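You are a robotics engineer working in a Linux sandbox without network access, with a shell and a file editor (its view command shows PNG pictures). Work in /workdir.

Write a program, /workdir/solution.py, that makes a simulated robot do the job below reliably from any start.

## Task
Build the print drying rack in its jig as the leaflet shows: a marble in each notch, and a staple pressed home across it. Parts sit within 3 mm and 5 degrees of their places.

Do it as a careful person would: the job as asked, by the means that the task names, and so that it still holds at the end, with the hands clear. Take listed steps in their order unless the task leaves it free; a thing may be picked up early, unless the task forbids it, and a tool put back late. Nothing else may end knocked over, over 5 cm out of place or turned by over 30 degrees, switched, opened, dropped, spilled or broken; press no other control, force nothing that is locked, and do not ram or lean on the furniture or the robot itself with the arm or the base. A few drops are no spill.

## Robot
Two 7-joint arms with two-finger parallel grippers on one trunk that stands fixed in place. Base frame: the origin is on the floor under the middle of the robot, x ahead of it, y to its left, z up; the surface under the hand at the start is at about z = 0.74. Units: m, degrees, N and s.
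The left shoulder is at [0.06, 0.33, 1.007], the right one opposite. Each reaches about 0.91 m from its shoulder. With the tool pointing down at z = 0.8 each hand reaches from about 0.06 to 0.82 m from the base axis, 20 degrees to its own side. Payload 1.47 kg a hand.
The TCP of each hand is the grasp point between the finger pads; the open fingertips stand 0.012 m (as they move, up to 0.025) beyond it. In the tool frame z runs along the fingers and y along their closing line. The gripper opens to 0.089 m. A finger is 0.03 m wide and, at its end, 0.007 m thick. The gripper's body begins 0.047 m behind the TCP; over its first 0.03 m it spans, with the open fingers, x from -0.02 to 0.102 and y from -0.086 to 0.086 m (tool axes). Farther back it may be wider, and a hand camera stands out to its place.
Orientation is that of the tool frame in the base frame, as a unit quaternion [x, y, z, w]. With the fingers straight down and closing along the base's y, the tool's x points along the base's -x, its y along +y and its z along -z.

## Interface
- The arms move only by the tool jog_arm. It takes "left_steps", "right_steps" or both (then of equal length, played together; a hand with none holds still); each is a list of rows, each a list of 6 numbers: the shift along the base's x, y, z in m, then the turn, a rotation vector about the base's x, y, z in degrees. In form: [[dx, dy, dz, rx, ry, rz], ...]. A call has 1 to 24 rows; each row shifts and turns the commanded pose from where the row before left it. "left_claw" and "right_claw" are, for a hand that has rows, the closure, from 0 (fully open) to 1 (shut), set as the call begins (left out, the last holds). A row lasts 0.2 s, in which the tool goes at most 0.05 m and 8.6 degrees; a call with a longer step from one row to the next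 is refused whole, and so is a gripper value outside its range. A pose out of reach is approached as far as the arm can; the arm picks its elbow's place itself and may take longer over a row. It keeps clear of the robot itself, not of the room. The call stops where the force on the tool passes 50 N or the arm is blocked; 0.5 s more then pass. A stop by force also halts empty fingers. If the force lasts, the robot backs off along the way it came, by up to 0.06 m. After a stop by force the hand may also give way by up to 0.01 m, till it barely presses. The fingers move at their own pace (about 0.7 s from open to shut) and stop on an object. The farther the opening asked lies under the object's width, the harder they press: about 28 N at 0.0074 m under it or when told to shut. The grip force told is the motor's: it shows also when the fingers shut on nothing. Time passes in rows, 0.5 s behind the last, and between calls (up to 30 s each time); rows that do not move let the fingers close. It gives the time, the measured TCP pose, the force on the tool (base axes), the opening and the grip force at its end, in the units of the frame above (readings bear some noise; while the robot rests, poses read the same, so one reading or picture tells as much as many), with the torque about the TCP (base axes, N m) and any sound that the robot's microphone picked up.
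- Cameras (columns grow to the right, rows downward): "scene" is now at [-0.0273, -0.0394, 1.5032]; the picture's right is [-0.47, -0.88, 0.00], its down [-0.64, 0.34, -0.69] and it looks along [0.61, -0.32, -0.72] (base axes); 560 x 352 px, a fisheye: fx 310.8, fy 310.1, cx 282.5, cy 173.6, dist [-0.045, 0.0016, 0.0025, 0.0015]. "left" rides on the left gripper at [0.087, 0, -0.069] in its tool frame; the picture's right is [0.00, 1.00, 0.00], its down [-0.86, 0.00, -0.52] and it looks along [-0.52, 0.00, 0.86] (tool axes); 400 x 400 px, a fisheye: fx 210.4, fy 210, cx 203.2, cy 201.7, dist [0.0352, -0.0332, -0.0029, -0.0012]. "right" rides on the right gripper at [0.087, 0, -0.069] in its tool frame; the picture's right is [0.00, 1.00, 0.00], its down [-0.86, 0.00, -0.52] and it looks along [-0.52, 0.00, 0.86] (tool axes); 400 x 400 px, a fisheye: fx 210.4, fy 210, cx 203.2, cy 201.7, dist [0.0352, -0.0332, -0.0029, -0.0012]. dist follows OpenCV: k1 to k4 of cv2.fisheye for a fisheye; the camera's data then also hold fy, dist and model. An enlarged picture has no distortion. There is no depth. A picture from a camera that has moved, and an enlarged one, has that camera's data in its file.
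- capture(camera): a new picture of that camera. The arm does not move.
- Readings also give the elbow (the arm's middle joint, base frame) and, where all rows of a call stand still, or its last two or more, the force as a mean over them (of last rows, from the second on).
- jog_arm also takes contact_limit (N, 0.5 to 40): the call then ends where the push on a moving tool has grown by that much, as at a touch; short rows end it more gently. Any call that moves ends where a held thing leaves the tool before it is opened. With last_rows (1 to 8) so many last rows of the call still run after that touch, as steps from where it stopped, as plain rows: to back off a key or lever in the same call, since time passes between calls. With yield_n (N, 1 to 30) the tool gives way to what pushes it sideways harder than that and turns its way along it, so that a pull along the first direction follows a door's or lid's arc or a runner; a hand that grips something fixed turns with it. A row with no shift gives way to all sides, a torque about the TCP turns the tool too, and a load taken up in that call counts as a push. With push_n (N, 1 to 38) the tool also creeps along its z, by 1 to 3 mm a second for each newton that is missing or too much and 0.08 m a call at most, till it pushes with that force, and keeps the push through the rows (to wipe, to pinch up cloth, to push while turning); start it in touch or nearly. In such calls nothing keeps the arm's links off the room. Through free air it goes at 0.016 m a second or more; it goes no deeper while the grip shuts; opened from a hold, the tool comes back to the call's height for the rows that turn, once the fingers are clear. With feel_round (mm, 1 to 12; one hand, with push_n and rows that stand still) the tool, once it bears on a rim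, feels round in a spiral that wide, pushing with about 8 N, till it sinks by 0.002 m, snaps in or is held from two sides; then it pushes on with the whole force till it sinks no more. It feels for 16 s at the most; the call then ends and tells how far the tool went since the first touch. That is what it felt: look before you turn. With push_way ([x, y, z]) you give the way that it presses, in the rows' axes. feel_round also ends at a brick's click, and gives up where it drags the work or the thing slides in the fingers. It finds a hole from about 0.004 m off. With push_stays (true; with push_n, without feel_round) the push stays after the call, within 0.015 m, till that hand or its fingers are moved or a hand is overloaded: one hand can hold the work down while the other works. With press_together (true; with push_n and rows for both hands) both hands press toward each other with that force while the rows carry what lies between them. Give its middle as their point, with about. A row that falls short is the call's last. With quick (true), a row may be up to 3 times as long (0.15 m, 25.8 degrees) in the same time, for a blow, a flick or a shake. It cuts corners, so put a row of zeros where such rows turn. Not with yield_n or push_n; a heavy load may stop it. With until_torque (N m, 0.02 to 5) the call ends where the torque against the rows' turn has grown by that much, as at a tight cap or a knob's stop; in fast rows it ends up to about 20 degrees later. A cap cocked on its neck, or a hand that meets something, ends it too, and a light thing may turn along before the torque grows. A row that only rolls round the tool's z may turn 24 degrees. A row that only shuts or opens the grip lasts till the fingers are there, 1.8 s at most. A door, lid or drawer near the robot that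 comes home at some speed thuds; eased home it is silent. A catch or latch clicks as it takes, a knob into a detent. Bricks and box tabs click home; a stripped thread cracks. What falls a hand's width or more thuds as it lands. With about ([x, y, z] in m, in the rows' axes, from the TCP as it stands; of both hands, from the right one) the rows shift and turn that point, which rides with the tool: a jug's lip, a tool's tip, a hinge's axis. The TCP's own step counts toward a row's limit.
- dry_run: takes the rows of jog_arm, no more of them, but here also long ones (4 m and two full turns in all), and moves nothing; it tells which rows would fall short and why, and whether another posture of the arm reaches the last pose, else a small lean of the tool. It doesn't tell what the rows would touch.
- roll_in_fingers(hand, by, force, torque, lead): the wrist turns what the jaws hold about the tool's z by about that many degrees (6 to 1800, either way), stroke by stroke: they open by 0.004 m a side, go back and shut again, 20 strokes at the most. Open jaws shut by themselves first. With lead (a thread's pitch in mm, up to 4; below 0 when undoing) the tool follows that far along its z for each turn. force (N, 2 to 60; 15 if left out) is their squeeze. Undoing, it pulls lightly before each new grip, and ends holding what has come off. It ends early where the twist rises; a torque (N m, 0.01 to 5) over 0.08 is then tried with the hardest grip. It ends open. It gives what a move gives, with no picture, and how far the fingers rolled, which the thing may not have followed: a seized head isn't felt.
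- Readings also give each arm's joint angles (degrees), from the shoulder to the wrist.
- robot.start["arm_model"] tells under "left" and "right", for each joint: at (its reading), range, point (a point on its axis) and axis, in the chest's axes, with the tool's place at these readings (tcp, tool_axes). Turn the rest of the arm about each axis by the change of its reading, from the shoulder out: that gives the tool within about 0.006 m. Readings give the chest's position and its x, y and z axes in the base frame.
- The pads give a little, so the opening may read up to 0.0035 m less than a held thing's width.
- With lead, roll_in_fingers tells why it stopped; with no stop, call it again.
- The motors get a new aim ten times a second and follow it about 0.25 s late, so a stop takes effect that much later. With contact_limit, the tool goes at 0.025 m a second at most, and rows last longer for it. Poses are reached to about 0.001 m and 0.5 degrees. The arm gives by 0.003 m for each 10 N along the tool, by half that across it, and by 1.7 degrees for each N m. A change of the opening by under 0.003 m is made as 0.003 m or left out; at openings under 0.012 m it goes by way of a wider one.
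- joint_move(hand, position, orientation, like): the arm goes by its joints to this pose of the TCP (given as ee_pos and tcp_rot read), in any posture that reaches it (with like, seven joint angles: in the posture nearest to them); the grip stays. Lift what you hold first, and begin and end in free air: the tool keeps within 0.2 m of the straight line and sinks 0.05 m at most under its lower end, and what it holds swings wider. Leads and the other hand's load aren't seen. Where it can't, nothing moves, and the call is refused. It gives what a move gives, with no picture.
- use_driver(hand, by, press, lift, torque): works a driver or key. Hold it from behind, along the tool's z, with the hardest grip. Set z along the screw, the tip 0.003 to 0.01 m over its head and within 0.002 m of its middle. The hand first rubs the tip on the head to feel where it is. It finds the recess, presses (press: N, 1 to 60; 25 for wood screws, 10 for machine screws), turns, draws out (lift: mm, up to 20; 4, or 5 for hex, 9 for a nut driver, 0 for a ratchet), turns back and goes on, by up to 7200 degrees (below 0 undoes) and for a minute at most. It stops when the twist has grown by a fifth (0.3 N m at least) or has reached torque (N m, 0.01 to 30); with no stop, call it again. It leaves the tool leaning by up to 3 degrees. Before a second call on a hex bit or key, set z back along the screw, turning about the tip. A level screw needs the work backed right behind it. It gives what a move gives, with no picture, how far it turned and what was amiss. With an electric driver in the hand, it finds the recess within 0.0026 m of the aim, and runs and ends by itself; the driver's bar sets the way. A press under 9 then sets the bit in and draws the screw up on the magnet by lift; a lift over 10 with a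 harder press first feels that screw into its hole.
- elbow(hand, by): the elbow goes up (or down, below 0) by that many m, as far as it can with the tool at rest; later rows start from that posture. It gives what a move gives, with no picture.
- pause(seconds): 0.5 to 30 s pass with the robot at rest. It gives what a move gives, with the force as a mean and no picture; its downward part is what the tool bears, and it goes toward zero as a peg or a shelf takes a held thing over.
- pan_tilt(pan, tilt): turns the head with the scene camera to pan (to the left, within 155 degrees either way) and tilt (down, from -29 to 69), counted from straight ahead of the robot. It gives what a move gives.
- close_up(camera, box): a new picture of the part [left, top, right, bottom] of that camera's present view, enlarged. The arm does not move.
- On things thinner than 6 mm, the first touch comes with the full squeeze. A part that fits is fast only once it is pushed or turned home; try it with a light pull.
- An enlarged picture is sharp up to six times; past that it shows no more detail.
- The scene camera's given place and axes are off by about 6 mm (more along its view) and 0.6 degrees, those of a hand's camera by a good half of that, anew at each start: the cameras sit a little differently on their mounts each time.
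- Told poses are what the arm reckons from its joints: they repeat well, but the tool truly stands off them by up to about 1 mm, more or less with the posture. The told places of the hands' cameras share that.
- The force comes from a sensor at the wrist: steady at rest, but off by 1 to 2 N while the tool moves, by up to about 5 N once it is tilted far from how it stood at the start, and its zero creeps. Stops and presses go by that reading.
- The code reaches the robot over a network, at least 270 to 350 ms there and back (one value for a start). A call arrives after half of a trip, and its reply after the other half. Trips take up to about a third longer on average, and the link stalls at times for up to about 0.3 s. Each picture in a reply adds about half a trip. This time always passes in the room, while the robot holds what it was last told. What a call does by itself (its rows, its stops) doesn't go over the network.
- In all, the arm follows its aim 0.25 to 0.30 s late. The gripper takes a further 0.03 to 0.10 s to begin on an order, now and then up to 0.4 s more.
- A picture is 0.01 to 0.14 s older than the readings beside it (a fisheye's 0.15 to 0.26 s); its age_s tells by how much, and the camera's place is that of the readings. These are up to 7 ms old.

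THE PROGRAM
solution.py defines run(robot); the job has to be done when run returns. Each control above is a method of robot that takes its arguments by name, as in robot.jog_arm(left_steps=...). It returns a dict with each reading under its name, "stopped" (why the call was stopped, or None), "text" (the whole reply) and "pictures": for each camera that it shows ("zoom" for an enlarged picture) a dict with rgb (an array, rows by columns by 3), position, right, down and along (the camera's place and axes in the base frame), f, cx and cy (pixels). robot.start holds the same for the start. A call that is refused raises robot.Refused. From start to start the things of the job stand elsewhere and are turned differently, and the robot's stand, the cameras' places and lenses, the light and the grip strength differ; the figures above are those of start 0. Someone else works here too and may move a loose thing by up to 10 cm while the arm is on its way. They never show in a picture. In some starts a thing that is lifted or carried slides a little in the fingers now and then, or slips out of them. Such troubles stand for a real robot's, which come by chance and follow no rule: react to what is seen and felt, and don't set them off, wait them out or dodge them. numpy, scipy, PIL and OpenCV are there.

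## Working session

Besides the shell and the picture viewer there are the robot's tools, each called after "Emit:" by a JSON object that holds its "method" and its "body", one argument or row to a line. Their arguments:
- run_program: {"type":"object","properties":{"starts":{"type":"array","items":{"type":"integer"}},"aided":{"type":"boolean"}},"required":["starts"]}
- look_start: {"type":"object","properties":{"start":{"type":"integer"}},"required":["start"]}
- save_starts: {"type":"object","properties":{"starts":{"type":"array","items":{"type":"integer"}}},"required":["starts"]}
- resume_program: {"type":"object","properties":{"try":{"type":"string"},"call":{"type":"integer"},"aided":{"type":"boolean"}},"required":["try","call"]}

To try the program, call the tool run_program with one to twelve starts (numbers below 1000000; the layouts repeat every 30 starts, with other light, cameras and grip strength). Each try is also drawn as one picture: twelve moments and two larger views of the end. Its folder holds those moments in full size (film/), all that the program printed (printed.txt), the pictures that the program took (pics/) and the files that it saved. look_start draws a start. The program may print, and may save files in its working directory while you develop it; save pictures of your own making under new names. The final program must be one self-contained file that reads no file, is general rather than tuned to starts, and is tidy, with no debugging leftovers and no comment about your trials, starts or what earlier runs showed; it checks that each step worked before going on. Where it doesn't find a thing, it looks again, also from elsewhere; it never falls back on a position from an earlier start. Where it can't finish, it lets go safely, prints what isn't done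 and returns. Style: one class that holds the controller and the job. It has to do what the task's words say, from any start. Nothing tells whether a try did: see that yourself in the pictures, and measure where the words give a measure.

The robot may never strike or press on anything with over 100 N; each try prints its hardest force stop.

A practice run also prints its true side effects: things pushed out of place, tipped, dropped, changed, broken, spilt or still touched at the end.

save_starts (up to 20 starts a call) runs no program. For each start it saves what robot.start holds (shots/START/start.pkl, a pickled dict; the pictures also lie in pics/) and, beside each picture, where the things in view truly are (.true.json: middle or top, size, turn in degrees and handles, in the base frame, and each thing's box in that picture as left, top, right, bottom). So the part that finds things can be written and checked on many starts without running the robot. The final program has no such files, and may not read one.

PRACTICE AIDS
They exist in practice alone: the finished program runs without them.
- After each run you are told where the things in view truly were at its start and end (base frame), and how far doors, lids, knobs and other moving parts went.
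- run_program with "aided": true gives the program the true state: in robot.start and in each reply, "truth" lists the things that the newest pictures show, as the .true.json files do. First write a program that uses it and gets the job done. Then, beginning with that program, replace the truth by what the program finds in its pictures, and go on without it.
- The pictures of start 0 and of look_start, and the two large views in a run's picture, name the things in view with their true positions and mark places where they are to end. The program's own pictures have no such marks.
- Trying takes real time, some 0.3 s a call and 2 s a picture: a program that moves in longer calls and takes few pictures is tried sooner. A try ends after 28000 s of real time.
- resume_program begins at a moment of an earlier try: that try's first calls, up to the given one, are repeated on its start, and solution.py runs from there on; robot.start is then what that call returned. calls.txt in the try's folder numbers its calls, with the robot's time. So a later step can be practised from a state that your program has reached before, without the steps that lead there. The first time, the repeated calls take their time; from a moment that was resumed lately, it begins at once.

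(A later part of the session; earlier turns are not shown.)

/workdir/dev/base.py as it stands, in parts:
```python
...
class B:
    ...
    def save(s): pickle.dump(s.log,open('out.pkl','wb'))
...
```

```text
truly, at the start (base frame, m): notched rail middle [0.489, -0.215, 0.753], turned 93.0 degrees; blue marble middle [0.639, -0.164, 0.759], turned 139.0 degrees; blue marble middle [0.622, -0.219, 0.759], turned -69.0 degrees; blue marble middle [0.713, -0.355, 0.75], turned -40.0 degrees; wire staple middle [0.55, -0.005, 0.757], turned -90.0 degrees; wire staple middle [0.595, -0.005, 0.757], turned -90.0 degrees; white sample box right front ear middle [0.528, 0.187, 0.741], turned to -0.0 degrees (shut 90.0, open 0.0); blue bundle middle [0.615, 0.105, 0.748], turned 0.0 degrees; white sample box right side middle [0.615, 0.187, 0.741], turned to 0.0 degrees (shut 90.0, open 0.0); white sample box inner wall middle [0.468, 0.34, 0.741], turned to -0.0 degrees (shut 90.0, open 0.0); white sample box wall top middle [0.497, 0.34, 0.741], turned to -0.0 degrees (shut 90.0, open 0.0); white sample box right back ear middle [0.703, 0.187, 0.741], turned to 0.0 degrees (shut 90.0, open 0.0); white sample box front wall middle [0.527, 0.34, 0.741], turned to -0.0 degrees (shut 90.0, open 0.0); white sample box middle [0.615, 0.34, 0.741], turned -90.0 degrees
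truly, at the end (base frame, m): notched rail middle [0.635, -0.205, 0.762], turned -90.0 degrees; blue marble middle [0.634, -0.202, 0.763], turned 163.0 degrees; blue marble middle [0.634, -0.278, 0.763], turned -41.0 degrees; blue marble middle [0.634, -0.126, 0.763], turned -100.0 degrees; wire staple middle [0.632, -0.281, 0.768], turned -90.0 degrees; wire staple middle [0.632, -0.205, 0.768], turned -90.0 degrees; wire staple middle [0.632, -0.129, 0.768], turned -90.0 degrees; drying rack leaflet middle [0.883, -0.136, 0.873], turned -91.0 degrees; white sample box inner wall middle [0.468, 0.34, 0.741], turned to -0.0 degrees (shut 90.0, open 0.0); blue bundle middle [0.615, 0.105, 0.748], turned 0.0 degrees; white sample box wall top middle [0.497, 0.34, 0.741], turned to -0.0 degrees (shut 90.0, open 0.0); white sample box front wall middle [0.527, 0.34, 0.741], turned to -0.0 degrees (shut 90.0, open 0.0); white sample box right front ear middle [0.528, 0.187, 0.741], turned to -0.0 degrees (shut 90.0, open 0.0); white sample box middle [0.615, 0.34, 0.741], turned -90.0 degrees; white sample box right side middle [0.615, 0.187, 0.741], turned to 0.0 degrees (shut 90.0, open 0.0); white sample box left front ear middle [0.528, 0.493, 0.741], turned to -0.0 degrees (shut 90.0, open 0.0)
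truly, parts that move: white sample box right front ear turns from 90 (shut) to 0 (open) degrees: -0 at the start, -0 to -0 on the way, -0 at the end; white sample box right side turns from 90 (shut) to 0 (open) degrees: 0 at the start, 0 to 0 on the way, 0 at the end; white sample box inner wall turns from 90 (shut) to 0 (open) degrees: -0 at the start, -0 to -0 on the way, -0 at the end; white sample box wall top turns from 90 (shut) to 0 (open) degrees: -0 at the start, -0 to -0 on the way, -0 at the end; white sample box right back ear turns from 90 (shut) to 0 (open) degrees: 0 at the start, 0 to 0 on the way, 0 at the end; white sample box front wall turns from 90 (shut) to 0 (open) degrees: -0 at the start, -0 to -0 on the way, -0 at the end; white sample box left front ear turns from 90 (shut) to 0 (open) degrees: -0 at the start, -0 to -0 on the way, -0 at the end; white sample box right lid wing turns from 90 (shut) to 0 (open) degrees: 0 at the start, 0 to 0 on the way, 0 at the end

start 226: the program ran to its end; ended at 441 s after 196 calls; force stops 0; side effects: none; picture: runs/034_start226/film.png
truly, at the start (base frame, m): notched rail middle [0.431, -0.186, 0.753], turned -102.0 degrees; blue marble middle [0.598, -0.236, 0.75], turned -179.0 degrees; blue marble middle [0.335, -0.322, 0.75], turned -73.0 degrees; blue marble middle [0.517, -0.362, 0.75], turned -72.0 degrees; blue bundle middle [0.515, 0.105, 0.748], turned 0.0 degrees; white sample box right front ear middle [0.428, 0.187, 0.741], turned to -0.0 degrees (shut 90.0, open 0.0); white sample box right side middle [0.515, 0.187, 0.741], turned to 0.0 degrees (shut 90.0, open 0.0); white sample box right back ear middle [0.603, 0.187, 0.741], turned to 0.0 degrees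 (shut 90.0, open 0.0); white sample box wall top middle [0.397, 0.34, 0.741], turned to -0.0 degrees (shut 90.0, open 0.0); white sample box inner wall middle [0.368, 0.34, 0.741], turned to -0.0 degrees (shut 90.0, open 0.0); white sample box front wall middle [0.427, 0.34, 0.741], turned to -0.0 degrees (shut 90.0, open 0.0)
truly, at the end (base frame, m): notched rail middle [0.535, -0.205, 0.762], turned -90.0 degrees; blue marble middle [0.533, -0.203, 0.763], turned -89.0 degrees; blue marble middle [0.533, -0.279, 0.763], turned -74.0 degrees; blue marble middle [0.532, -0.127, 0.763], turned -67.0 degrees; wire staple middle [0.532, -0.281, 0.768], turned -90.0 degrees; wire staple middle [0.532, -0.205, 0.768], turned -90.0 degrees; wire staple middle [0.532, -0.129, 0.768], turned -90.0 degrees; drying rack leaflet middle [0.766, -0.18, 0.873], turned -79.0 degrees; white sample box inner wall middle [0.368, 0.34, 0.741], turned to -0.0 degrees (shut 90.0, open 0.0); white sample box wall top middle [0.397, 0.34, 0.741], turned to -0.0 degrees (shut 90.0, open 0.0); white sample box front wall middle [0.427, 0.34, 0.741], turned to -0.0 degrees (shut 90.0, open 0.0); white sample box right front ear middle [0.428, 0.187, 0.741], turned to -0.0 degrees (shut 90.0, open 0.0); blue bundle middle [0.515, 0.105, 0.748], turned 0.0 degrees; white sample box middle [0.515, 0.34, 0.741], turned -90.0 degrees; white sample box right side middle [0.515, 0.187, 0.741], turned to 0.0 degrees (shut 90.0, open 0.0); white sample box left front ear middle [0.428, 0.493, 0.741], turned to -0.0 degrees (shut 90.0, open 0.0)
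truly, parts that move: white sample box right front ear turns from 90 (shut) to 0 (open) degrees: -0 at the start, -0 to -0 on the way, -0 at the end; white sample box right side turns from 90 (shut) to 0 (open) degrees: 0 at the start, 0 to 0 on the way, 0 at the end; white sample box right back ear turns from 90 (shut) to 0 (open) degrees: 0 at the start, 0 to 0 on the way, 0 at the end; white sample box wall top turns from 90 (shut) to 0 (open) degrees: -0 at the start, -0 to -0 on the way, -0 at the end; white sample box inner wall turns from 90 (shut) to 0 (open) degrees: -0 at the start, -0 to -0 on the way, -0 at the end; white sample box front wall turns from 90 (shut) to 0 (open) degrees: -0 at the start, -0 to -0 on the way, -0 at the end; white sample box left front ear turns from 90 (shut) to 0 (open) degrees: -0 at the start, -0 to -0 on the way, -0 at the end; white sample box back wall turns from 90 (shut) to 0 (open) degrees: -0 at the start, -0 to -0 on the way, -0 at the end

start 227: the program ran to its end; ended at 495 s after 217 calls; force stops 0; side effects: none; picture: runs/034_start227/film.png
truly, at the start (base frame, m): notched rail middle [0.409, -0.301, 0.753], turned 85.0 degrees; blue marble middle [0.493, -0.281, 0.75], turned 66.0 degrees; blue marble middle [0.518, -0.195, 0.75], turned -94.0 degrees; blue marble middle [0.566, -0.289, 0.759], turned 98.0 degrees; wire staple middle [0.5, -0.055, 0.757], turned -90.0 degrees; wire staple middle [0.545, -0.055, 0.757], turned -90.0 degrees; wire staple middle [0.59, -0.055, 0.757], turned -90.0 degrees; blue bundle middle [0.565, 0.055, 0.748], turned 0.0 degrees; white sample box right side middle [0.565, 0.137, 0.741], turned to 0.0 degrees (shut 90.0, open 0.0);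 white sample box right front ear middle [0.478, 0.137, 0.741], turned to -0.0 degrees (shut 90.0, open 0.0); white sample box right back ear middle [0.653, 0.137, 0.741], turned to 0.0 degrees (shut 90.0, open 0.0); white sample box right lid wing middle [0.739, 0.149, 0.741], turned to 0.0 degrees (shut 90.0, open 0.0); white sample box middle [0.565, 0.29, 0.741], turned -90.0 degrees; white sample box front wall middle [0.477, 0.29, 0.741], turned to -0.0 degrees (shut 90.0, open 0.0); white sample box back wall middle [0.653, 0.29, 0.741], turned to -0.0 degrees (shut 90.0, open 0.0); white sample box wall top middle [0.447, 0.29, 0.741], turned to -0.0 degrees (shut 90.0, open 0.0)
truly, at the end (base frame, m): notched rail middle [0.584, -0.255, 0.762], turned -90.0 degrees; blue marble middle [0.582, -0.254, 0.763], turned 65.0 degrees; blue marble middle [0.582, -0.176, 0.763], turned -4.0 degrees; blue marble middle [0.582, -0.328, 0.763], turned 95.0 degrees; wire staple middle [0.582, -0.331, 0.768], turned -90.0 degrees; wire staple middle [0.581, -0.255, 0.768], turned -90.0 degrees; wire staple middle [0.581, -0.179, 0.768], turned -90.0 degrees; drying rack leaflet middle [0.835, -0.263, 0.873], turned -92.0 degrees; white sample box inner wall middle [0.418, 0.29, 0.741], turned to -0.0 degrees (shut 90.0, open 0.0); white sample box wall top middle [0.447, 0.29, 0.741], turned to -0.0 degrees (shut 90.0, open 0.0); white sample box front wall middle [0.477, 0.29, 0.741], turned to -0.0 degrees (shut 90.0, open 0.0); blue bundle middle [0.565, 0.055, 0.748], turned 0.0 degrees; white sample box right front ear middle [0.478, 0.137, 0.741], turned to -0.0 degrees (shut 90.0, open 0.0); white sample box middle [0.565, 0.29, 0.741], turned -90.0 degrees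; white sample box left front ear middle [0.478, 0.443, 0.741], turned to -0.0 degrees (shut 90.0, open 0.0); white sample box right side middle [0.565, 0.137, 0.741], turned to 0.0 degrees (shut 90.0, open 0.0)
truly, parts that move: white sample box right side turns from 90 (shut) to 0 (open) degrees: 0 at the start, 0 to 0 on the way, 0 at the end; white sample box right front ear turns from 90 (shut) to 0 (open) degrees: -0 at the start, -0 to -0 on the way, -0 at the end; white sample box right back ear turns from 90 (shut) to 0 (open) degrees: 0 at the start, 0 to 0 on the way, 0 at the end; white sample box right lid wing turns from 90 (shut) to 0 (open) degrees: 0 at the start, 0 to 0 on the way, 0 at the end; white sample box front wall turns from 90 (shut) to 0 (open) degrees: -0 at the start, -0 to -0 on the way, -0 at the end; white sample box back wall turns from 90 (shut) to 0 (open) degrees: -0 at the start, -0 to -0 on the way, -0 at the end; white sample box wall top turns from 90 (shut) to 0 (open) degrees: -0 at the start, -0 to -0 on the way, -0 at the end; white sample box inner wall turns from 90 (shut) to 0 (open) degrees: -0 at the start, -0 to -0 on the way, -0 at the end

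start 228: the program ran to its end; ended at 434 s after 193 calls; force stops 0; side effects: none; picture: runs/034_start228/film.png
truly, at the start (base frame, m): notched rail middle [0.438, -0.183, 0.753], turned -80.0 degrees; blue marble middle [0.614, -0.121, 0.75], turned 91.0 degrees; blue marble middle [0.328, -0.177, 0.75], turned 1.0 degrees; blue marble middle [0.461, -0.324, 0.75], turned 22.0 degrees; wire staple middle [0.45, -0.005, 0.757], turned -90.0 degrees; blue bundle middle [0.515, 0.105, 0.748], turned 0.0 degrees; white sample box right front ear middle [0.428, 0.187, 0.741], turned to -0.0 degrees (shut 90.0, open 0.0); white sample box right side middle [0.515, 0.187, 0.741], turned to 0.0 degrees (shut 90.0, open 0.0); white sample box right back ear middle [0.603, 0.187, 0.741], turned to 0.0 degrees (shut 90.0, open 0.0)
truly, at the end (base frame, m): notched rail middle [0.535, -0.205, 0.762], turned -90.0 degrees; blue marble middle [0.533, -0.202, 0.763], turned 166.0 degrees; blue marble middle [0.533, -0.278, 0.763], turned 1.0 degrees; blue marble middle [0.533, -0.127, 0.763], turned 97.0 degrees; wire staple middle [0.532, -0.281, 0.768], turned -90.0 degrees; wire staple middle [0.532, -0.205, 0.768], turned -90.0 degrees; wire staple middle [0.532, -0.129, 0.768], turned -90.0 degrees; drying rack leaflet middle [0.783, -0.133, 0.873], turned -101.0 degrees; white sample box inner wall middle [0.368, 0.34, 0.741], turned to -0.0 degrees (shut 90.0, open 0.0); white sample box wall top middle [0.397, 0.34, 0.741], turned to -0.0 degrees (shut 90.0, open 0.0); white sample box front wall middle [0.427, 0.34, 0.741], turned to -0.0 degrees (shut 90.0, open 0.0); white sample box right front ear middle [0.428, 0.187,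 0.741], turned to -0.0 degrees (shut 90.0, open 0.0); blue bundle middle [0.515, 0.105, 0.748], turned 0.0 degrees; white sample box middle [0.515, 0.34, 0.741], turned -90.0 degrees; white sample box right side middle [0.515, 0.187, 0.741], turned to 0.0 degrees (shut 90.0, open 0.0); white sample box left front ear middle [0.428, 0.493, 0.741], turned to -0.0 degrees (shut 90.0, open 0.0)
truly, parts that move: white sample box right front ear turns from 90 (shut) to 0 (open) degrees: -0 at the start, -0 to -0 on the way, -0 at the end; white sample box right side turns from 90 (shut) to 0 (open) degrees: 0 at the start, 0 to 0 on the way, 0 at the end; white sample box right back ear turns from 90 (shut) to 0 (open) degrees: 0 at the start, 0 to 0 on the way, 0 at the end; white sample box inner wall turns from 90 (shut) to 0 (open) degrees: -0 at the start, -0 to -0 on the way, -0 at the end; white sample box wall top turns from 90 (shut) to 0 (open) degrees: -0 at the start, -0 to -0 on the way, -0 at the end; white sample box front wall turns from 90 (shut) to 0 (open) degrees: -0 at the start, -0 to -0 on the way, -0 at the end; white sample box left front ear turns from 90 (shut) to 0 (open) degrees: -0 at the start, -0 to -0 on the way, -0 at the end; white sample box back wall turns from 90 (shut) to 0 (open) degrees: -0 at the start, -0 to -0 on the way, -0 at the end

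start 229: the program ran to its end; ended at 532 s after 250 calls; force stops 0; side effects: none; picture: runs/034_start229/film.png
truly, at the start (base frame, m): notched rail middle [0.43, -0.332, 0.753], turned -94.0 degrees; blue marble middle [0.575, -0.27, 0.759], turned 158.0 degrees; blue marble middle [0.617, -0.24, 0.759], turned -138.0 degrees; blue marble middle [0.568, -0.308, 0.759], turned 180.0 degrees; wire staple middle [0.5, -0.055, 0.757], turned -90.0 degrees; white sample box right front ear middle [0.478, 0.137, 0.741], turned to -0.0 degrees (shut 90.0, open 0.0); blue bundle middle [0.565, 0.055, 0.748], turned 0.0 degrees; white sample box right side middle [0.565, 0.137, 0.741], turned to 0.0 degrees (shut 90.0, open 0.0); white sample box inner wall middle [0.418, 0.29, 0.741], turned to -0.0 degrees (shut 90.0, open 0.0); white sample box wall top middle [0.447, 0.29, 0.741], turned to -0.0 degrees (shut 90.0, open 0.0); white sample box front wall middle [0.477, 0.29, 0.741], turned to -0.0 degrees (shut 90.0, open 0.0); white sample box right back ear middle [0.653, 0.137, 0.741], turned to 0.0 degrees (shut 90.0, open 0.0)
truly, at the end (base frame, m): notched rail middle [0.585, -0.255, 0.762], turned -90.0 degrees; blue marble middle [0.582, -0.253, 0.763], turned 161.0 degrees; blue marble middle [0.583, -0.329, 0.763], turned -137.0 degrees; blue marble middle [0.583, -0.176, 0.763], turned 174.0 degrees; wire staple middle [0.582, -0.331, 0.768], turned -90.0 degrees; wire staple middle [0.582, -0.255, 0.768], turned -90.0 degrees; wire staple middle [0.582, -0.179, 0.768], turned -90.0 degrees; drying rack leaflet middle [0.843, -0.281, 0.873], turned -72.0 degrees; white sample box inner wall middle [0.418, 0.29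, 0.741], turned to -0.0 degrees (shut 90.0, open 0.0); white sample box wall top middle [0.447, 0.29, 0.741], turned to -0.0 degrees (shut 90.0, open 0.0); white sample box front wall middle [0.477, 0.29, 0.741], turned to -0.0 degrees (shut 90.0, open 0.0); blue bundle middle [0.565, 0.055, 0.748], turned 0.0 degrees; white sample box right front ear middle [0.478, 0.137, 0.741], turned to -0.0 degrees (shut 90.0, open 0.0); white sample box middle [0.565, 0.29, 0.741], turned -90.0 degrees; white sample box left front ear middle [0.478, 0.443, 0.741], turned to -0.0 degrees (shut 90.0, open 0.0); white sample box right side middle [0.565, 0.137, 0.741], turned to 0.0 degrees (shut 90.0, open 0.0)
truly, parts that move: white sample box right front ear turns from 90 (shut) to 0 (open) degrees: -0 at the start, -0 to -0 on the way, -0 at the end; white sample box right side turns from 90 (shut) to 0 (open) degrees: 0 at the start, 0 to 0 on the way, 0 at the end; white sample box inner wall turns from 90 (shut) to 0 (open) degrees: -0 at the start, -0 to -0 on the way, -0 at the end; white sample box wall top turns from 90 (shut) to 0 (open) degrees: -0 at the start, -0 to -0 on the way, -0 at the end; white sample box front wall turns from 90 (shut) to 0 (open) degrees: -0 at the start, -0 to -0 on the way, -0 at the end; white sample box right back ear turns from 90 (shut) to 0 (open) degrees: 0 at the start, 0 to 0 on the way, 0 at the end; white sample box left front ear turns from 90 (shut) to 0 (open) degrees: -0 at the start, -0 to -0 on the way, -0 at the end; white sample box left side turns from 90 (shut) to 0 (open) degrees: 0 at the start, 0 to 0 on the way, 0 at the end

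start 230: the program ran to its end; ended at 453 s after 194 calls; force stops 0; side effects: none; picture: runs/034_start230/film.png
truly, at the start (base frame, m): notched rail middle [0.547, -0.254, 0.753], turned -90.0 degrees; blue marble middle [0.495, -0.415, 0.75], turned 178.0 degrees; blue marble middle [0.439, -0.192, 0.75], turned 146.0 degrees; blue marble middle [0.697, -0.522, 0.75], turned -47.0 degrees; wire staple middle [0.55, -0.055, 0.757], turned -90.0 degrees; wire staple middle [0.595, -0.055, 0.757], turned -90.0 degrees; white sample box right front ear middle [0.528, 0.137, 0.741], turned to -0.0 degrees (shut 90.0, open 0.0); blue bundle middle [0.615, 0.055, 0.748], turned 0.0 degrees; white sample box right side middle [0.615, 0.137, 0.741], turned to 0.0 degrees (shut 90.0, open 0.0); white sample box inner wall middle [0.468, 0.29, 0.741], turned to -0.0 degrees (shut 90.0, open 0.0); white sample box wall top middle [0.497, 0.29, 0.741], turned to -0.0 degrees (shut 90.0, open 0.0); white sample box front wall middle [0.527, 0.29, 0.741], turned to -0.0 degrees (shut 90.0, open 0.0); white sample box right back ear middle [0.703, 0.137, 0.741], turned to 0.0 degrees (shut 90.0, open 0.0); white sample box middle [0.615, 0.29, 0.741], turned -90.0 degrees; white sample box back wall middle [0.703, 0.29, 0.741], turned to -0.0 degrees (shut 90.0, open 0.0); white sample box right lid wing middle [0.789, 0.149, 0.741], turned to 0.0 degrees (shut 90.0, open 0.0)
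truly, at the end (base frame, m): notched rail middle [0.635, -0.255, 0.762], turned -90.0 degrees; blue marble middle [0.633, -0.253, 0.763], turned 134.0 degrees; blue marble middle [0.633, -0.328, 0.763], turned 146.0 degrees; blue marble middle [0.633, -0.176, 0.763], turned 135.0 degrees; wire staple middle [0.633, -0.331, 0.768], turned -90.0 degrees; wire staple middle [0.632, -0.255, 0.768], turned -90.0 degrees; wire staple middle [0.632, -0.179, 0.768], turned -90.0 degrees; drying rack leaflet middle [0.886, -0.211, 0.873], turned -103.0 degrees; white sample box inner wall middle [0.468, 0.29, 0.741], turned to -0.0 degrees (shut 90.0, open 0.0); white sample box wall top middle [0.497, 0.29, 0.741], turned to -0.0 degrees (shut 90.0, open 0.0); blue bundle middle [0.615, 0.055, 0.748], turned 0.0 degrees; white sample box front wall middle [0.527, 0.29, 0.741], turned to -0.0 degrees (shut 90.0, open 0.0); white sample box right front ear middle [0.528, 0.137, 0.741], turned to -0.0 degrees (shut 90.0, open 0.0); white sample box left front ear middle [0.528, 0.443, 0.741], turned to -0.0 degrees (shut 90.0, open 0.0); white sample box middle [0.615, 0.29, 0.741], turned -90.0 degrees; white sample box right side middle [0.615, 0.137, 0.741], turned to 0.0 degrees (shut 90.0, open 0.0)
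truly, parts that move: white sample box right front ear turns from 90 (shut) to 0 (open) degrees: -0 at the start, -0 to -0 on the way, -0 at the end; white sample box right side turns from 90 (shut) to 0 (open) degrees: 0 at the start, 0 to 0 on the way, 0 at the end; white sample box inner wall turns from 90 (shut) to 0 (open) degrees: -0 at the start, -0 to -0 on the way, -0 at the end; white sample box wall top turns from 90 (shut) to 0 (open) degrees: -0 at the start, -0 to -0 on the way, -0 at the end; white sample box front wall turns from 90 (shut) to 0 (open) degrees: -0 at the start, -0 to -0 on the way, -0 at the end; white sample box right back ear turns from 90 (shut) to 0 (open) degrees: 0 at the start, 0 to 0 on the way, 0 at the end; white sample box back wall turns from 90 (shut) to 0 (open) degrees: -0 at the start, -0 to -0 on the way, -0 at the end; white sample box right lid wing turns from 90 (shut) to 0 (open) degrees: 0 at the start, 0 to 0 on the way, 0 at the end

start 231: the program ran to its end; ended at 455 s after 214 calls; force stops 0; side effects: none; picture: runs/034_start231/film.png
truly, at the start (base frame, m): notched rail middle [0.4, -0.247, 0.753], turned 88.0 degrees; blue marble middle [0.339, -0.188, 0.75], turned 28.0 degrees; blue marble middle [0.525, -0.159, 0.759], turned -132.0 degrees; blue marble middle [0.467, -0.303, 0.75], turned -161.0 degrees; wire staple middle [0.45, -0.005, 0.757], turned -90.0 degrees; wire staple middle [0.495, -0.005, 0.757], turned -90.0 degrees; wire staple middle [0.54, -0.005, 0.757], turned -90.0 degrees; blue bundle middle [0.515, 0.105, 0.748], turned 0.0 degrees; white sample box right front ear middle [0.428, 0.187, 0.741], turned to -0.0 degrees (shut 90.0, open 0.0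); white sample box right side middle [0.515, 0.187, 0.741], turned to 0.0 degrees (shut 90.0, open 0.0); white sample box right back ear middle [0.603, 0.187, 0.741], turned to 0.0 degrees (shut 90.0, open 0.0); white sample box wall top middle [0.397, 0.34, 0.741], turned to -0.0 degrees (shut 90.0, open 0.0); white sample box inner wall middle [0.368, 0.34, 0.741], turned to -0.0 degrees (shut 90.0, open 0.0); white sample box front wall middle [0.427, 0.34, 0.741], turned to -0.0 degrees (shut 90.0, open 0.0); white sample box middle [0.515, 0.34, 0.741], turned -90.0 degrees
truly, at the end (base frame, m): notched rail middle [0.535, -0.205, 0.762], turned -90.0 degrees; blue marble middle [0.533, -0.278, 0.763], turned 28.0 degrees; blue marble middle [0.533, -0.203, 0.763], turned -132.0 degrees; blue marble middle [0.534, -0.127, 0.763], turned -71.0 degrees; wire staple middle [0.532, -0.281, 0.768], turned -90.0 degrees; wire staple middle [0.532, -0.205, 0.768], turned -90.0 degrees; wire staple middle [0.532, -0.129, 0.768], turned -90.0 degrees; drying rack leaflet middle [0.777, -0.2, 0.873], turned -108.0 degrees; white sample box inner wall middle [0.368, 0.34, 0.741], turned to -0.0 degrees (shut 90.0, open 0.0); white sample box wall top middle [0.397, 0.34, 0.741], turned to -0.0 degrees (shut 90.0, open 0.0); white sample box front wall middle [0.427, 0.34, 0.741], turned to -0.0 degrees (shut 90.0, open 0.0); white sample box right front ear middle [0.428, 0.187, 0.741], turned to -0.0 degrees (shut 90.0, open 0.0); blue bundle middle [0.515, 0.105, 0.748], turned 0.0 degrees; white sample box middle [0.515, 0.34, 0.741], turned -90.0 degrees; white sample box right side middle [0.515, 0.187, 0.741], turned to 0.0 degrees (shut 90.0, open 0.0); white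 sample box left front ear middle [0.428, 0.493, 0.741], turned to -0.0 degrees (shut 90.0, open 0.0)
truly, parts that move: white sample box right front ear turns from 90 (shut) to 0 (open) degrees: -0 at the start, -0 to -0 on the way, -0 at the end; white sample box right side turns from 90 (shut) to 0 (open) degrees: 0 at the start, 0 to 0 on the way, 0 at the end; white sample box right back ear turns from 90 (shut) to 0 (open) degrees: 0 at the start, 0 to 0 on the way, 0 at the end; white sample box wall top turns from 90 (shut) to 0 (open) degrees: -0 at the start, -0 to -0 on the way, -0 at the end; white sample box inner wall turns from 90 (shut) to 0 (open) degrees: -0 at the start, -0 to -0 on the way, -0 at the end; white sample box front wall turns from 90 (shut) to 0 (open) degrees: -0 at the start, -0 to -0 on the way, -0 at the end; white sample box left front ear turns from 90 (shut) to 0 (open) degrees: -0 at the start, -0 to -0 on the way, -0 at the end; white sample box back wall turns from 90 (shut) to 0 (open) degrees: -0 at the start, -0 to -0 on the way, -0 at the end

start 232: the program ran to its end; ended at 445 s after 192 calls; force stops 0; side effects: none; picture: runs/034_start232/film.png
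truly, at the start (base frame, m): notched rail middle [0.408, -0.122, 0.753], turned -88.0 degrees; blue marble middle [0.651, -0.354, 0.75], turned -52.0 degrees; blue marble middle [0.486, -0.265, 0.75], turned 161.0 degrees; blue marble middle [0.558, -0.459, 0.764], turned -112.0 degrees; wire staple middle [0.5, -0.055, 0.757], turned -90.0 degrees; wire staple middle [0.545, -0.055, 0.757], turned -90.0 degrees; wire staple middle [0.59, -0.055, 0.757], turned -90.0 degrees; blue bundle middle [0.565, 0.055, 0.748], turned 0.0 degrees; white sample box right front ear middle [0.478, 0.137, 0.741], turned to -0.0 degrees (shut 90.0, open 0.0); white sample box right side middle [0.565, 0.137, 0.741], turned to 0.0 degrees (shut 90.0, open 0.0); white sample box right back ear middle [0.653, 0.137, 0.741], turned to 0.0 degrees (shut 90.0, open 0.0); white sample box front wall middle [0.477, 0.29, 0.741], turned to -0.0 degrees (shut 90.0, open 0.0); white sample box wall top middle [0.447, 0.29, 0.741], turned to -0.0 degrees (shut 90.0, open 0.0); white sample box inner wall middle [0.418, 0.29, 0.741], turned to -0.0 degrees (shut 90.0, open 0.0); white sample box middle [0.565, 0.29, 0.741], turned -90.0 degrees; drying rack leaflet middle [0.842, -0.294, 0.873], turned -100.0 degrees
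truly, at the end (base frame, m): notched rail middle [0.585, -0.255, 0.762], turned -90.0 degrees; blue marble middle [0.584, -0.175, 0.763], turned 38.0 degrees; blue marble middle [0.583, -0.252, 0.763], turned 161.0 degrees; blue marble middle [0.583, -0.328, 0.763], turned -37.0 degrees; wire staple middle [0.582, -0.331, 0.768], turned -90.0 degrees; wire staple middle [0.582, -0.255, 0.768], turned -90.0 degrees; wire staple middle [0.582, -0.179, 0.768], turned -90.0 degrees; drying rack leaflet middle [0.842, -0.294, 0.873], turned -100.0 degrees; white sample box inner wall middle [0.418, 0.29, 0.741], turned to -0.0 degrees (shut 90.0, open 0.0); white sample box wall top middle [0.447, 0.29, 0.741], turned to -0.0 degrees (shut 90.0, open 0.0); white sample box front wall middle [0.477, 0.29, 0.741], turned to -0.0 degrees (shut 90.0, open 0.0); blue bundle middle [0.565, 0.055, 0.748], turned 0.0 degrees; white sample box right front ear middle [0.478, 0.137, 0.741], turned to -0.0 degrees (shut 90.0, open 0.0); white sample box middle [0.565, 0.29, 0.741], turned -90.0 degrees; white sample box left front ear middle [0.478, 0.443, 0.741], turned to -0.0 degrees (shut 90.0, open 0.0); white sample box right side middle [0.565, 0.137, 0.741], turned to 0.0 degrees (shut 90.0, open 0.0)
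truly, parts that move: white sample box right front ear turns from 90 (shut) to 0 (open) degrees: -0 at the start, -0 to -0 on the way, -0 at the end; white sample box right side turns from 90 (shut) to 0 (open) degrees: 0 at the start, 0 to 0 on the way, 0 at the end; white sample box right back ear turns from 90 (shut) to 0 (open) degrees: 0 at the start, 0 to 0 on the way, 0 at the end; white sample box front wall turns from 90 (shut) to 0 (open) degrees: -0 at the start, -0 to -0 on the way, -0 at the end; white sample box wall top turns from 90 (shut) to 0 (open) degrees: -0 at the start, -0 to -0 on the way, -0 at the end; white sample box inner wall turns from 90 (shut) to 0 (open) degrees: -0 at the start, -0 to -0 on the way, -0 at the end; white sample box left front ear turns from 90 (shut) to 0 (open) degrees: -0 at the start, -0 to -0 on the way, -0 at the end; white sample box left side turns from 90 (shut) to 0 (open) degrees: 0 at the start, 0 to 0 on the way, 0 at the end

start 233: the program ran to its end; ended at 624 s after 258 calls; force stops 0; side effects: none; picture: runs/034_start233/film.png
truly, at the start (base frame, m): notched rail middle [0.489, -0.238, 0.753], turned -95.0 degrees; blue marble middle [0.618, -0.495, 0.75], turned 142.0 degrees; blue marble middle [0.529, -0.505, 0.75], turned -42.0 degrees; blue marble middle [0.384, -0.205, 0.75], turned -174.0 degrees; wire staple middle [0.545, -0.055, 0.757], turned -90.0 degrees; white sample box right front ear middle [0.478, 0.137, 0.741], turned to -0.0 degrees (shut 90.0, open 0.0); blue bundle middle [0.565, 0.055, 0.748], turned 0.0 degrees; white sample box right side middle [0.565, 0.137, 0.741], turned to 0.0 degrees (shut 90.0, open 0.0); white sample box inner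 wall middle [0.418, 0.29, 0.741], turned to -0.0 degrees (shut 90.0, open 0.0); white sample box wall top middle [0.447, 0.29, 0.741], turned to -0.0 degrees (shut 90.0, open 0.0); white sample box front wall middle [0.477, 0.29, 0.741], turned to -0.0 degrees (shut 90.0, open 0.0); white sample box right back ear middle [0.653, 0.137, 0.741], turned to 0.0 degrees (shut 90.0, open 0.0)
truly, at the end (base frame, m): notched rail middle [0.585, -0.255, 0.762], turned -90.0 degrees; blue marble middle [0.582, -0.177, 0.763], turned -37.0 degrees; blue marble middle [0.582, -0.252, 0.763], turned 128.0 degrees; blue marble middle [0.584, -0.328, 0.763], turned -174.0 degrees; wire staple middle [0.582, -0.331, 0.768], turned -90.0 degrees; wire staple middle [0.582, -0.255, 0.768], turned 90.0 degrees; wire staple middle [0.582, -0.179, 0.768], turned -90.0 degrees; drying rack leaflet middle [0.817, -0.294, 0.873], turned -82.0 degrees; white sample box inner wall middle [0.418, 0.29, 0.741], turned to -0.0 degrees (shut 90.0, open 0.0); white sample box wall top middle [0.447, 0.29, 0.741], turned to -0.0 degrees (shut 90.0, open 0.0); white sample box front wall middle [0.477, 0.29, 0.741], turned to -0.0 degrees (shut 90.0, open 0.0); blue bundle middle [0.565, 0.055, 0.748], turned 0.0 degrees; white sample box right front ear middle [0.478, 0.137, 0.741], turned to -0.0 degrees (shut 90.0, open 0.0); white sample box middle [0.565, 0.29, 0.741], turned -90.0 degrees; white sample box left front ear middle [0.478, 0.443, 0.741], turned to -0.0 degrees (shut 90.0, open 0.0); white sample box right side middle [0.565, 0.137, 0.741], turned to 0.0 degrees (shut 90.0, open 0.0)
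truly, parts that move: white sample box right front ear turns from 90 (shut) to 0 (open) degrees: -0 at the start, -0 to -0 on the way, -0 at the end; white sample box right side turns from 90 (shut) to 0 (open) degrees: 0 at the start, 0 to 0 on the way, 0 at the end; white sample box inner wall turns from 90 (shut) to 0 (open) degrees: -0 at the start, -0 to -0 on the way, -0 at the end; white sample box wall top turns from 90 (shut) to 0 (open) degrees: -0 at the start, -0 to -0 on the way, -0 at the end; white sample box front wall turns from 90 (shut) to 0 (open) degrees: -0 at the start, -0 to -0 on the way, -0 at the end; white sample box right back ear turns from 90 (shut) to 0 (open) degrees: 0 at the start, 0 to 0 on the way, 0 at the end; white sample box left front ear turns from 90 (shut) to 0 (open) degrees: -0 at the start, -0 to -0 on the way, -0 at the end; white sample box left side turns from 90 (shut) to 0 (open) degrees: 0 at the start, 0 to 0 on the way, 0 at the end
```

```bash
cd /workdir/runs; for d in 033_start* 034_start*; do echo "$d: printed $(wc -c < $d/printed.txt) bytes, $(ls $d/pics | wc -l) pics"; done; ls 034_start233 034_start233/film; ls 034_start233/pics | head -200 | tr '\n' ' '
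```

```text
033_start210: printed 0 bytes, 160 pics
033_start211: printed 0 bytes, 130 pics
033_start212: printed 0 bytes, 132 pics
033_start213: printed 0 bytes, 130 pics
033_start214: printed 0 bytes, 144 pics
033_start215: printed 0 bytes, 144 pics
033_start216: printed 0 bytes, 132 pics
033_start217: printed 0 bytes, 144 pics
033_start218: printed 0 bytes, 136 pics
033_start219: printed 0 bytes, 130 pics
033_start220: printed 0 bytes, 130 pics
033_start221: printed 0 bytes, 176 pics
034_start222: printed 0 bytes, 130 pics
034_start223: printed 0 bytes, 158 pics
034_start224: printed 0 bytes, 132 pics
034_start225: printed 0 bytes, 158 pics
034_start226: printed 0 bytes, 130 pics
034_start227: printed 0 bytes, 148 pics
034_start228: printed 0 bytes, 130 pics
034_start229: printed 0 bytes, 170 pics
034_start230: printed 0 bytes, 130 pics
034_start231: printed 0 bytes, 144 pics
034_start232: printed 0 bytes, 130 pics
034_start233: printed 0 bytes, 188 pics
034_start233:
calls.txt
film
film.png
pics
printed.txt
solution.py

034_start233/film:
00_0s.png
01_22s.png
02_50s.png
03_86s.png
04_110s.png
05_139s.png
06_177s.png
07_220s.png
08_285s.png
09_404s.png
10_506s.png
11_624s.png
000_left.json 000_left.png 000_right.json 000_right.png 000_scene.json 000_scene.png 002_right.json 002_right.png 003_scene.json 003_scene.png 007_right.json 007_right.png 009_right.json 009_right.png 012_zoom.json 012_zoom.png 014_zoom.json 014_zoom.png 017_right.json 017_right.png 021_right.json 021_right.png 024_right.json 024_right.png 028_right.json 028_right.png 029_right.json 029_right.png 030_zoom.json 030_zoom.png 032_zoom.json 032_zoom.png 033_zoom.json 033_zoom.png 037_right.json 037_right.png 043_right.json 043_right.png 054_right.json 054_right.png 056_zoom.json 056_zoom.png 057_zoom.json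 057_zoom.png 059_zoom.json 059_zoom.png 061_zoom.json 061_zoom.png 064_right.json 064_right.png 065_zoom.json 065_zoom.png 066_zoom.json 066_zoom.png 068_zoom.json 068_zoom.png 072_zoom.json 072_zoom.png 078_zoom.json 078_zoom.png 086_zoom.json 086_zoom.png 088_zoom.json 088_zoom.png 092_right.json 092_right.png 093_zoom.json 093_zoom.png 094_zoom.json 094_zoom.png 096_zoom.json 096_zoom.png 100_zoom.json 100_zoom.png 102_zoom.json 102_zoom.png 108_zoom.json 108_zoom.png 115_zoom.json 115_zoom.png 118_zoom.json 118_zoom.png 121_right.json 121_right.png 122_zoom.json 122_zoom.png 124_zoom.json 124_zoom.png 125_zoom.json 125_zoom.png 129_zoom.json 129_zoom.png 131_zoom.json 131_zoom.png 137_zoom.json 137_zoom.png 144_zoom.json 144_zoom.png 146_zoom.json 146_zoom.png 147_zoom.json 147_zoom.png 151_zoom.json 151_zoom.png 158_zoom.json 158_zoom.png 161_zoom.json 161_zoom.png 169_zoom.json 169_zoom.png 180_zoom.json 180_zoom.png 181_zoom.json 181_zoom.png 185_zoom.json 185_zoom.png 191_zoom.json 191_zoom.png 195_right.json 195_right.png 196_zoom.json 196_zoom.png 197_zoom.json 197_zoom.png 198_zoom.json 198_zoom.png 199_zoom.json 199_zoom.png 200_zoom.json 200_zoom.png 201_zoom.json 201_zoom.png 202_zoom.json 202_zoom.png 203_zoom.json 203_zoom.png 204_zoom.json 204_zoom.png 205_zoom.json 205_zoom.png 206_zoom.json 206_zoom.png 207_zoom.json 207_zoom.png 208_zoom.json 208_zoom.png 209_zoom.json 209_zoom.png 210_zoom.json 210_zoom.png 214_zoom.json 214_zoom.png 216_zoom.json 216_zoom.png 232_zoom.json 232_zoom.png 235_zoom.json 235_zoom.png 237_zoom.json 237_zoom.png 238_zoom.json 238_zoom.png 244_zoom.json 244_zoom.png 250_zoom.json 250_zoom.png 253_zoom.json 253_zoom.png 261_zoom.json 261_zoom.png 269_zoom.json 269_zoom.png 270_zoom.json 270_zoom.png 274_zoom.json 274_zoom.png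 280_zoom.json 280_zoom.png 283_zoom.json 283_zoom.png 290_zoom.json 290_zoom.png 299_zoom.json 299_zoom.png 301_zoom.json 301_zoom.png 303_zoom.json 303_zoom.png 
```

View /workdir/runs/034_start233/film.png

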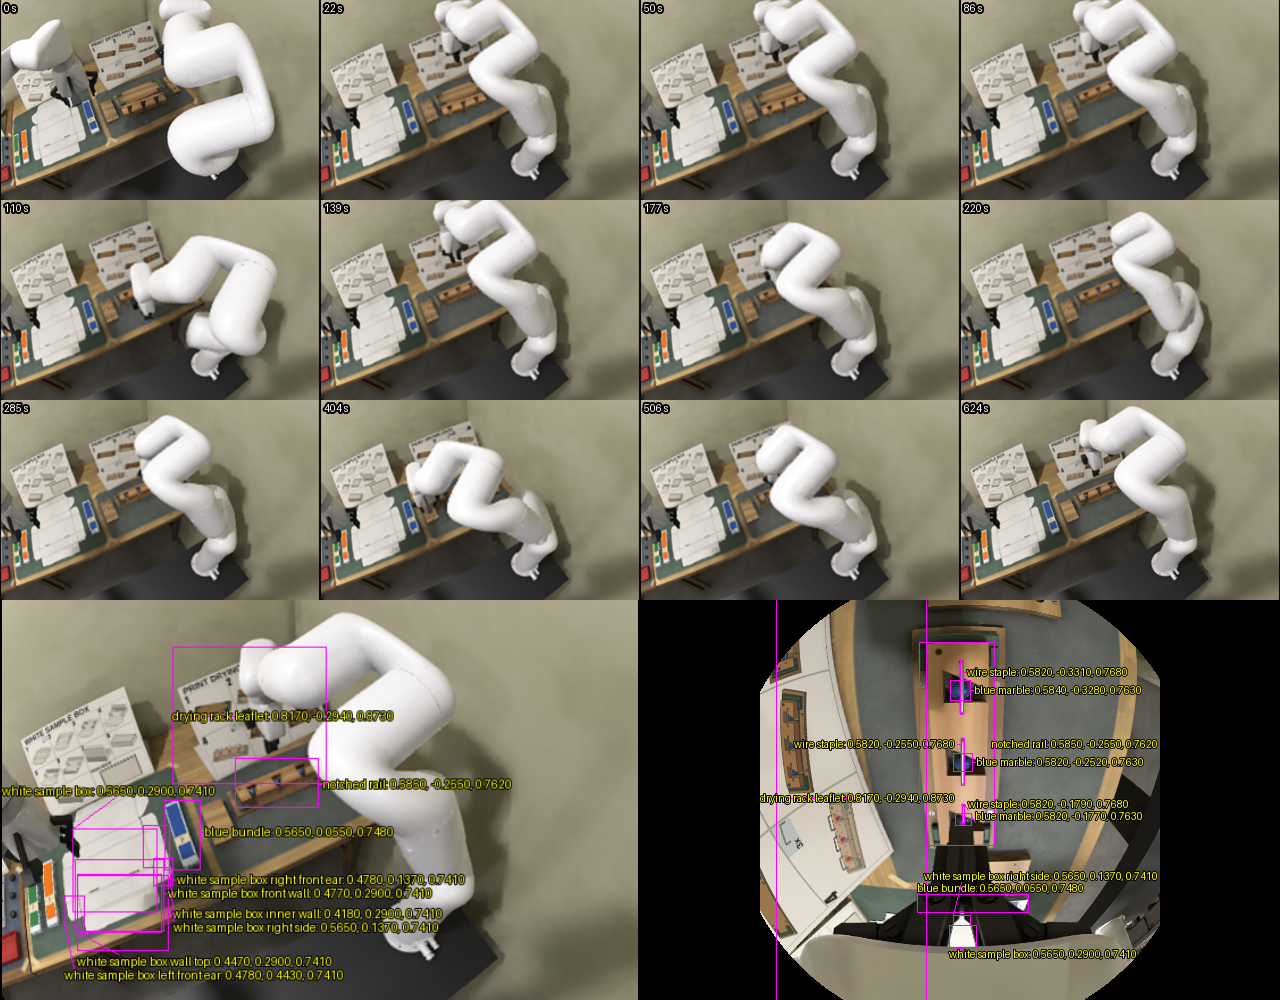

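```bash
cd /workdir; cat > /tmp/sheet.py <<'E'
import sys,glob,os
from PIL import Image,ImageDraw
d,a,b,out=sys.argv[1],int(sys.argv[2]),int(sys.argv[3]),sys.argv[4]
S=int(sys.argv[5]) if len(sys.argv)>5 else 230
fs=[f for f in sorted(glob.glob(d+'/pics/*.png')) if a<=int(os.path.basename(f)[:3])<=b]
n=max(1,1400//S)
im=Image.new('RGB',(n*S,S*((len(fs)+n-1)//n)))
for i,f in enumerate(fs):
    p=Image.open(f).convert('RGB');p.thumbnail((S,S));ImageDraw.Draw(p).text((3,3),os.path.basename(f),fill=(255,255,0))
    im.paste(p,(i%n*S,i//n*S))
im.save(out)
E
python3 /tmp/sheet.py runs/034_start233 180 253 /tmp/s233.png 200; python3 /tmp/sheet.py runs/033_start210 20 130 /tmp/s210.png 170
```

```text
(no output)
```

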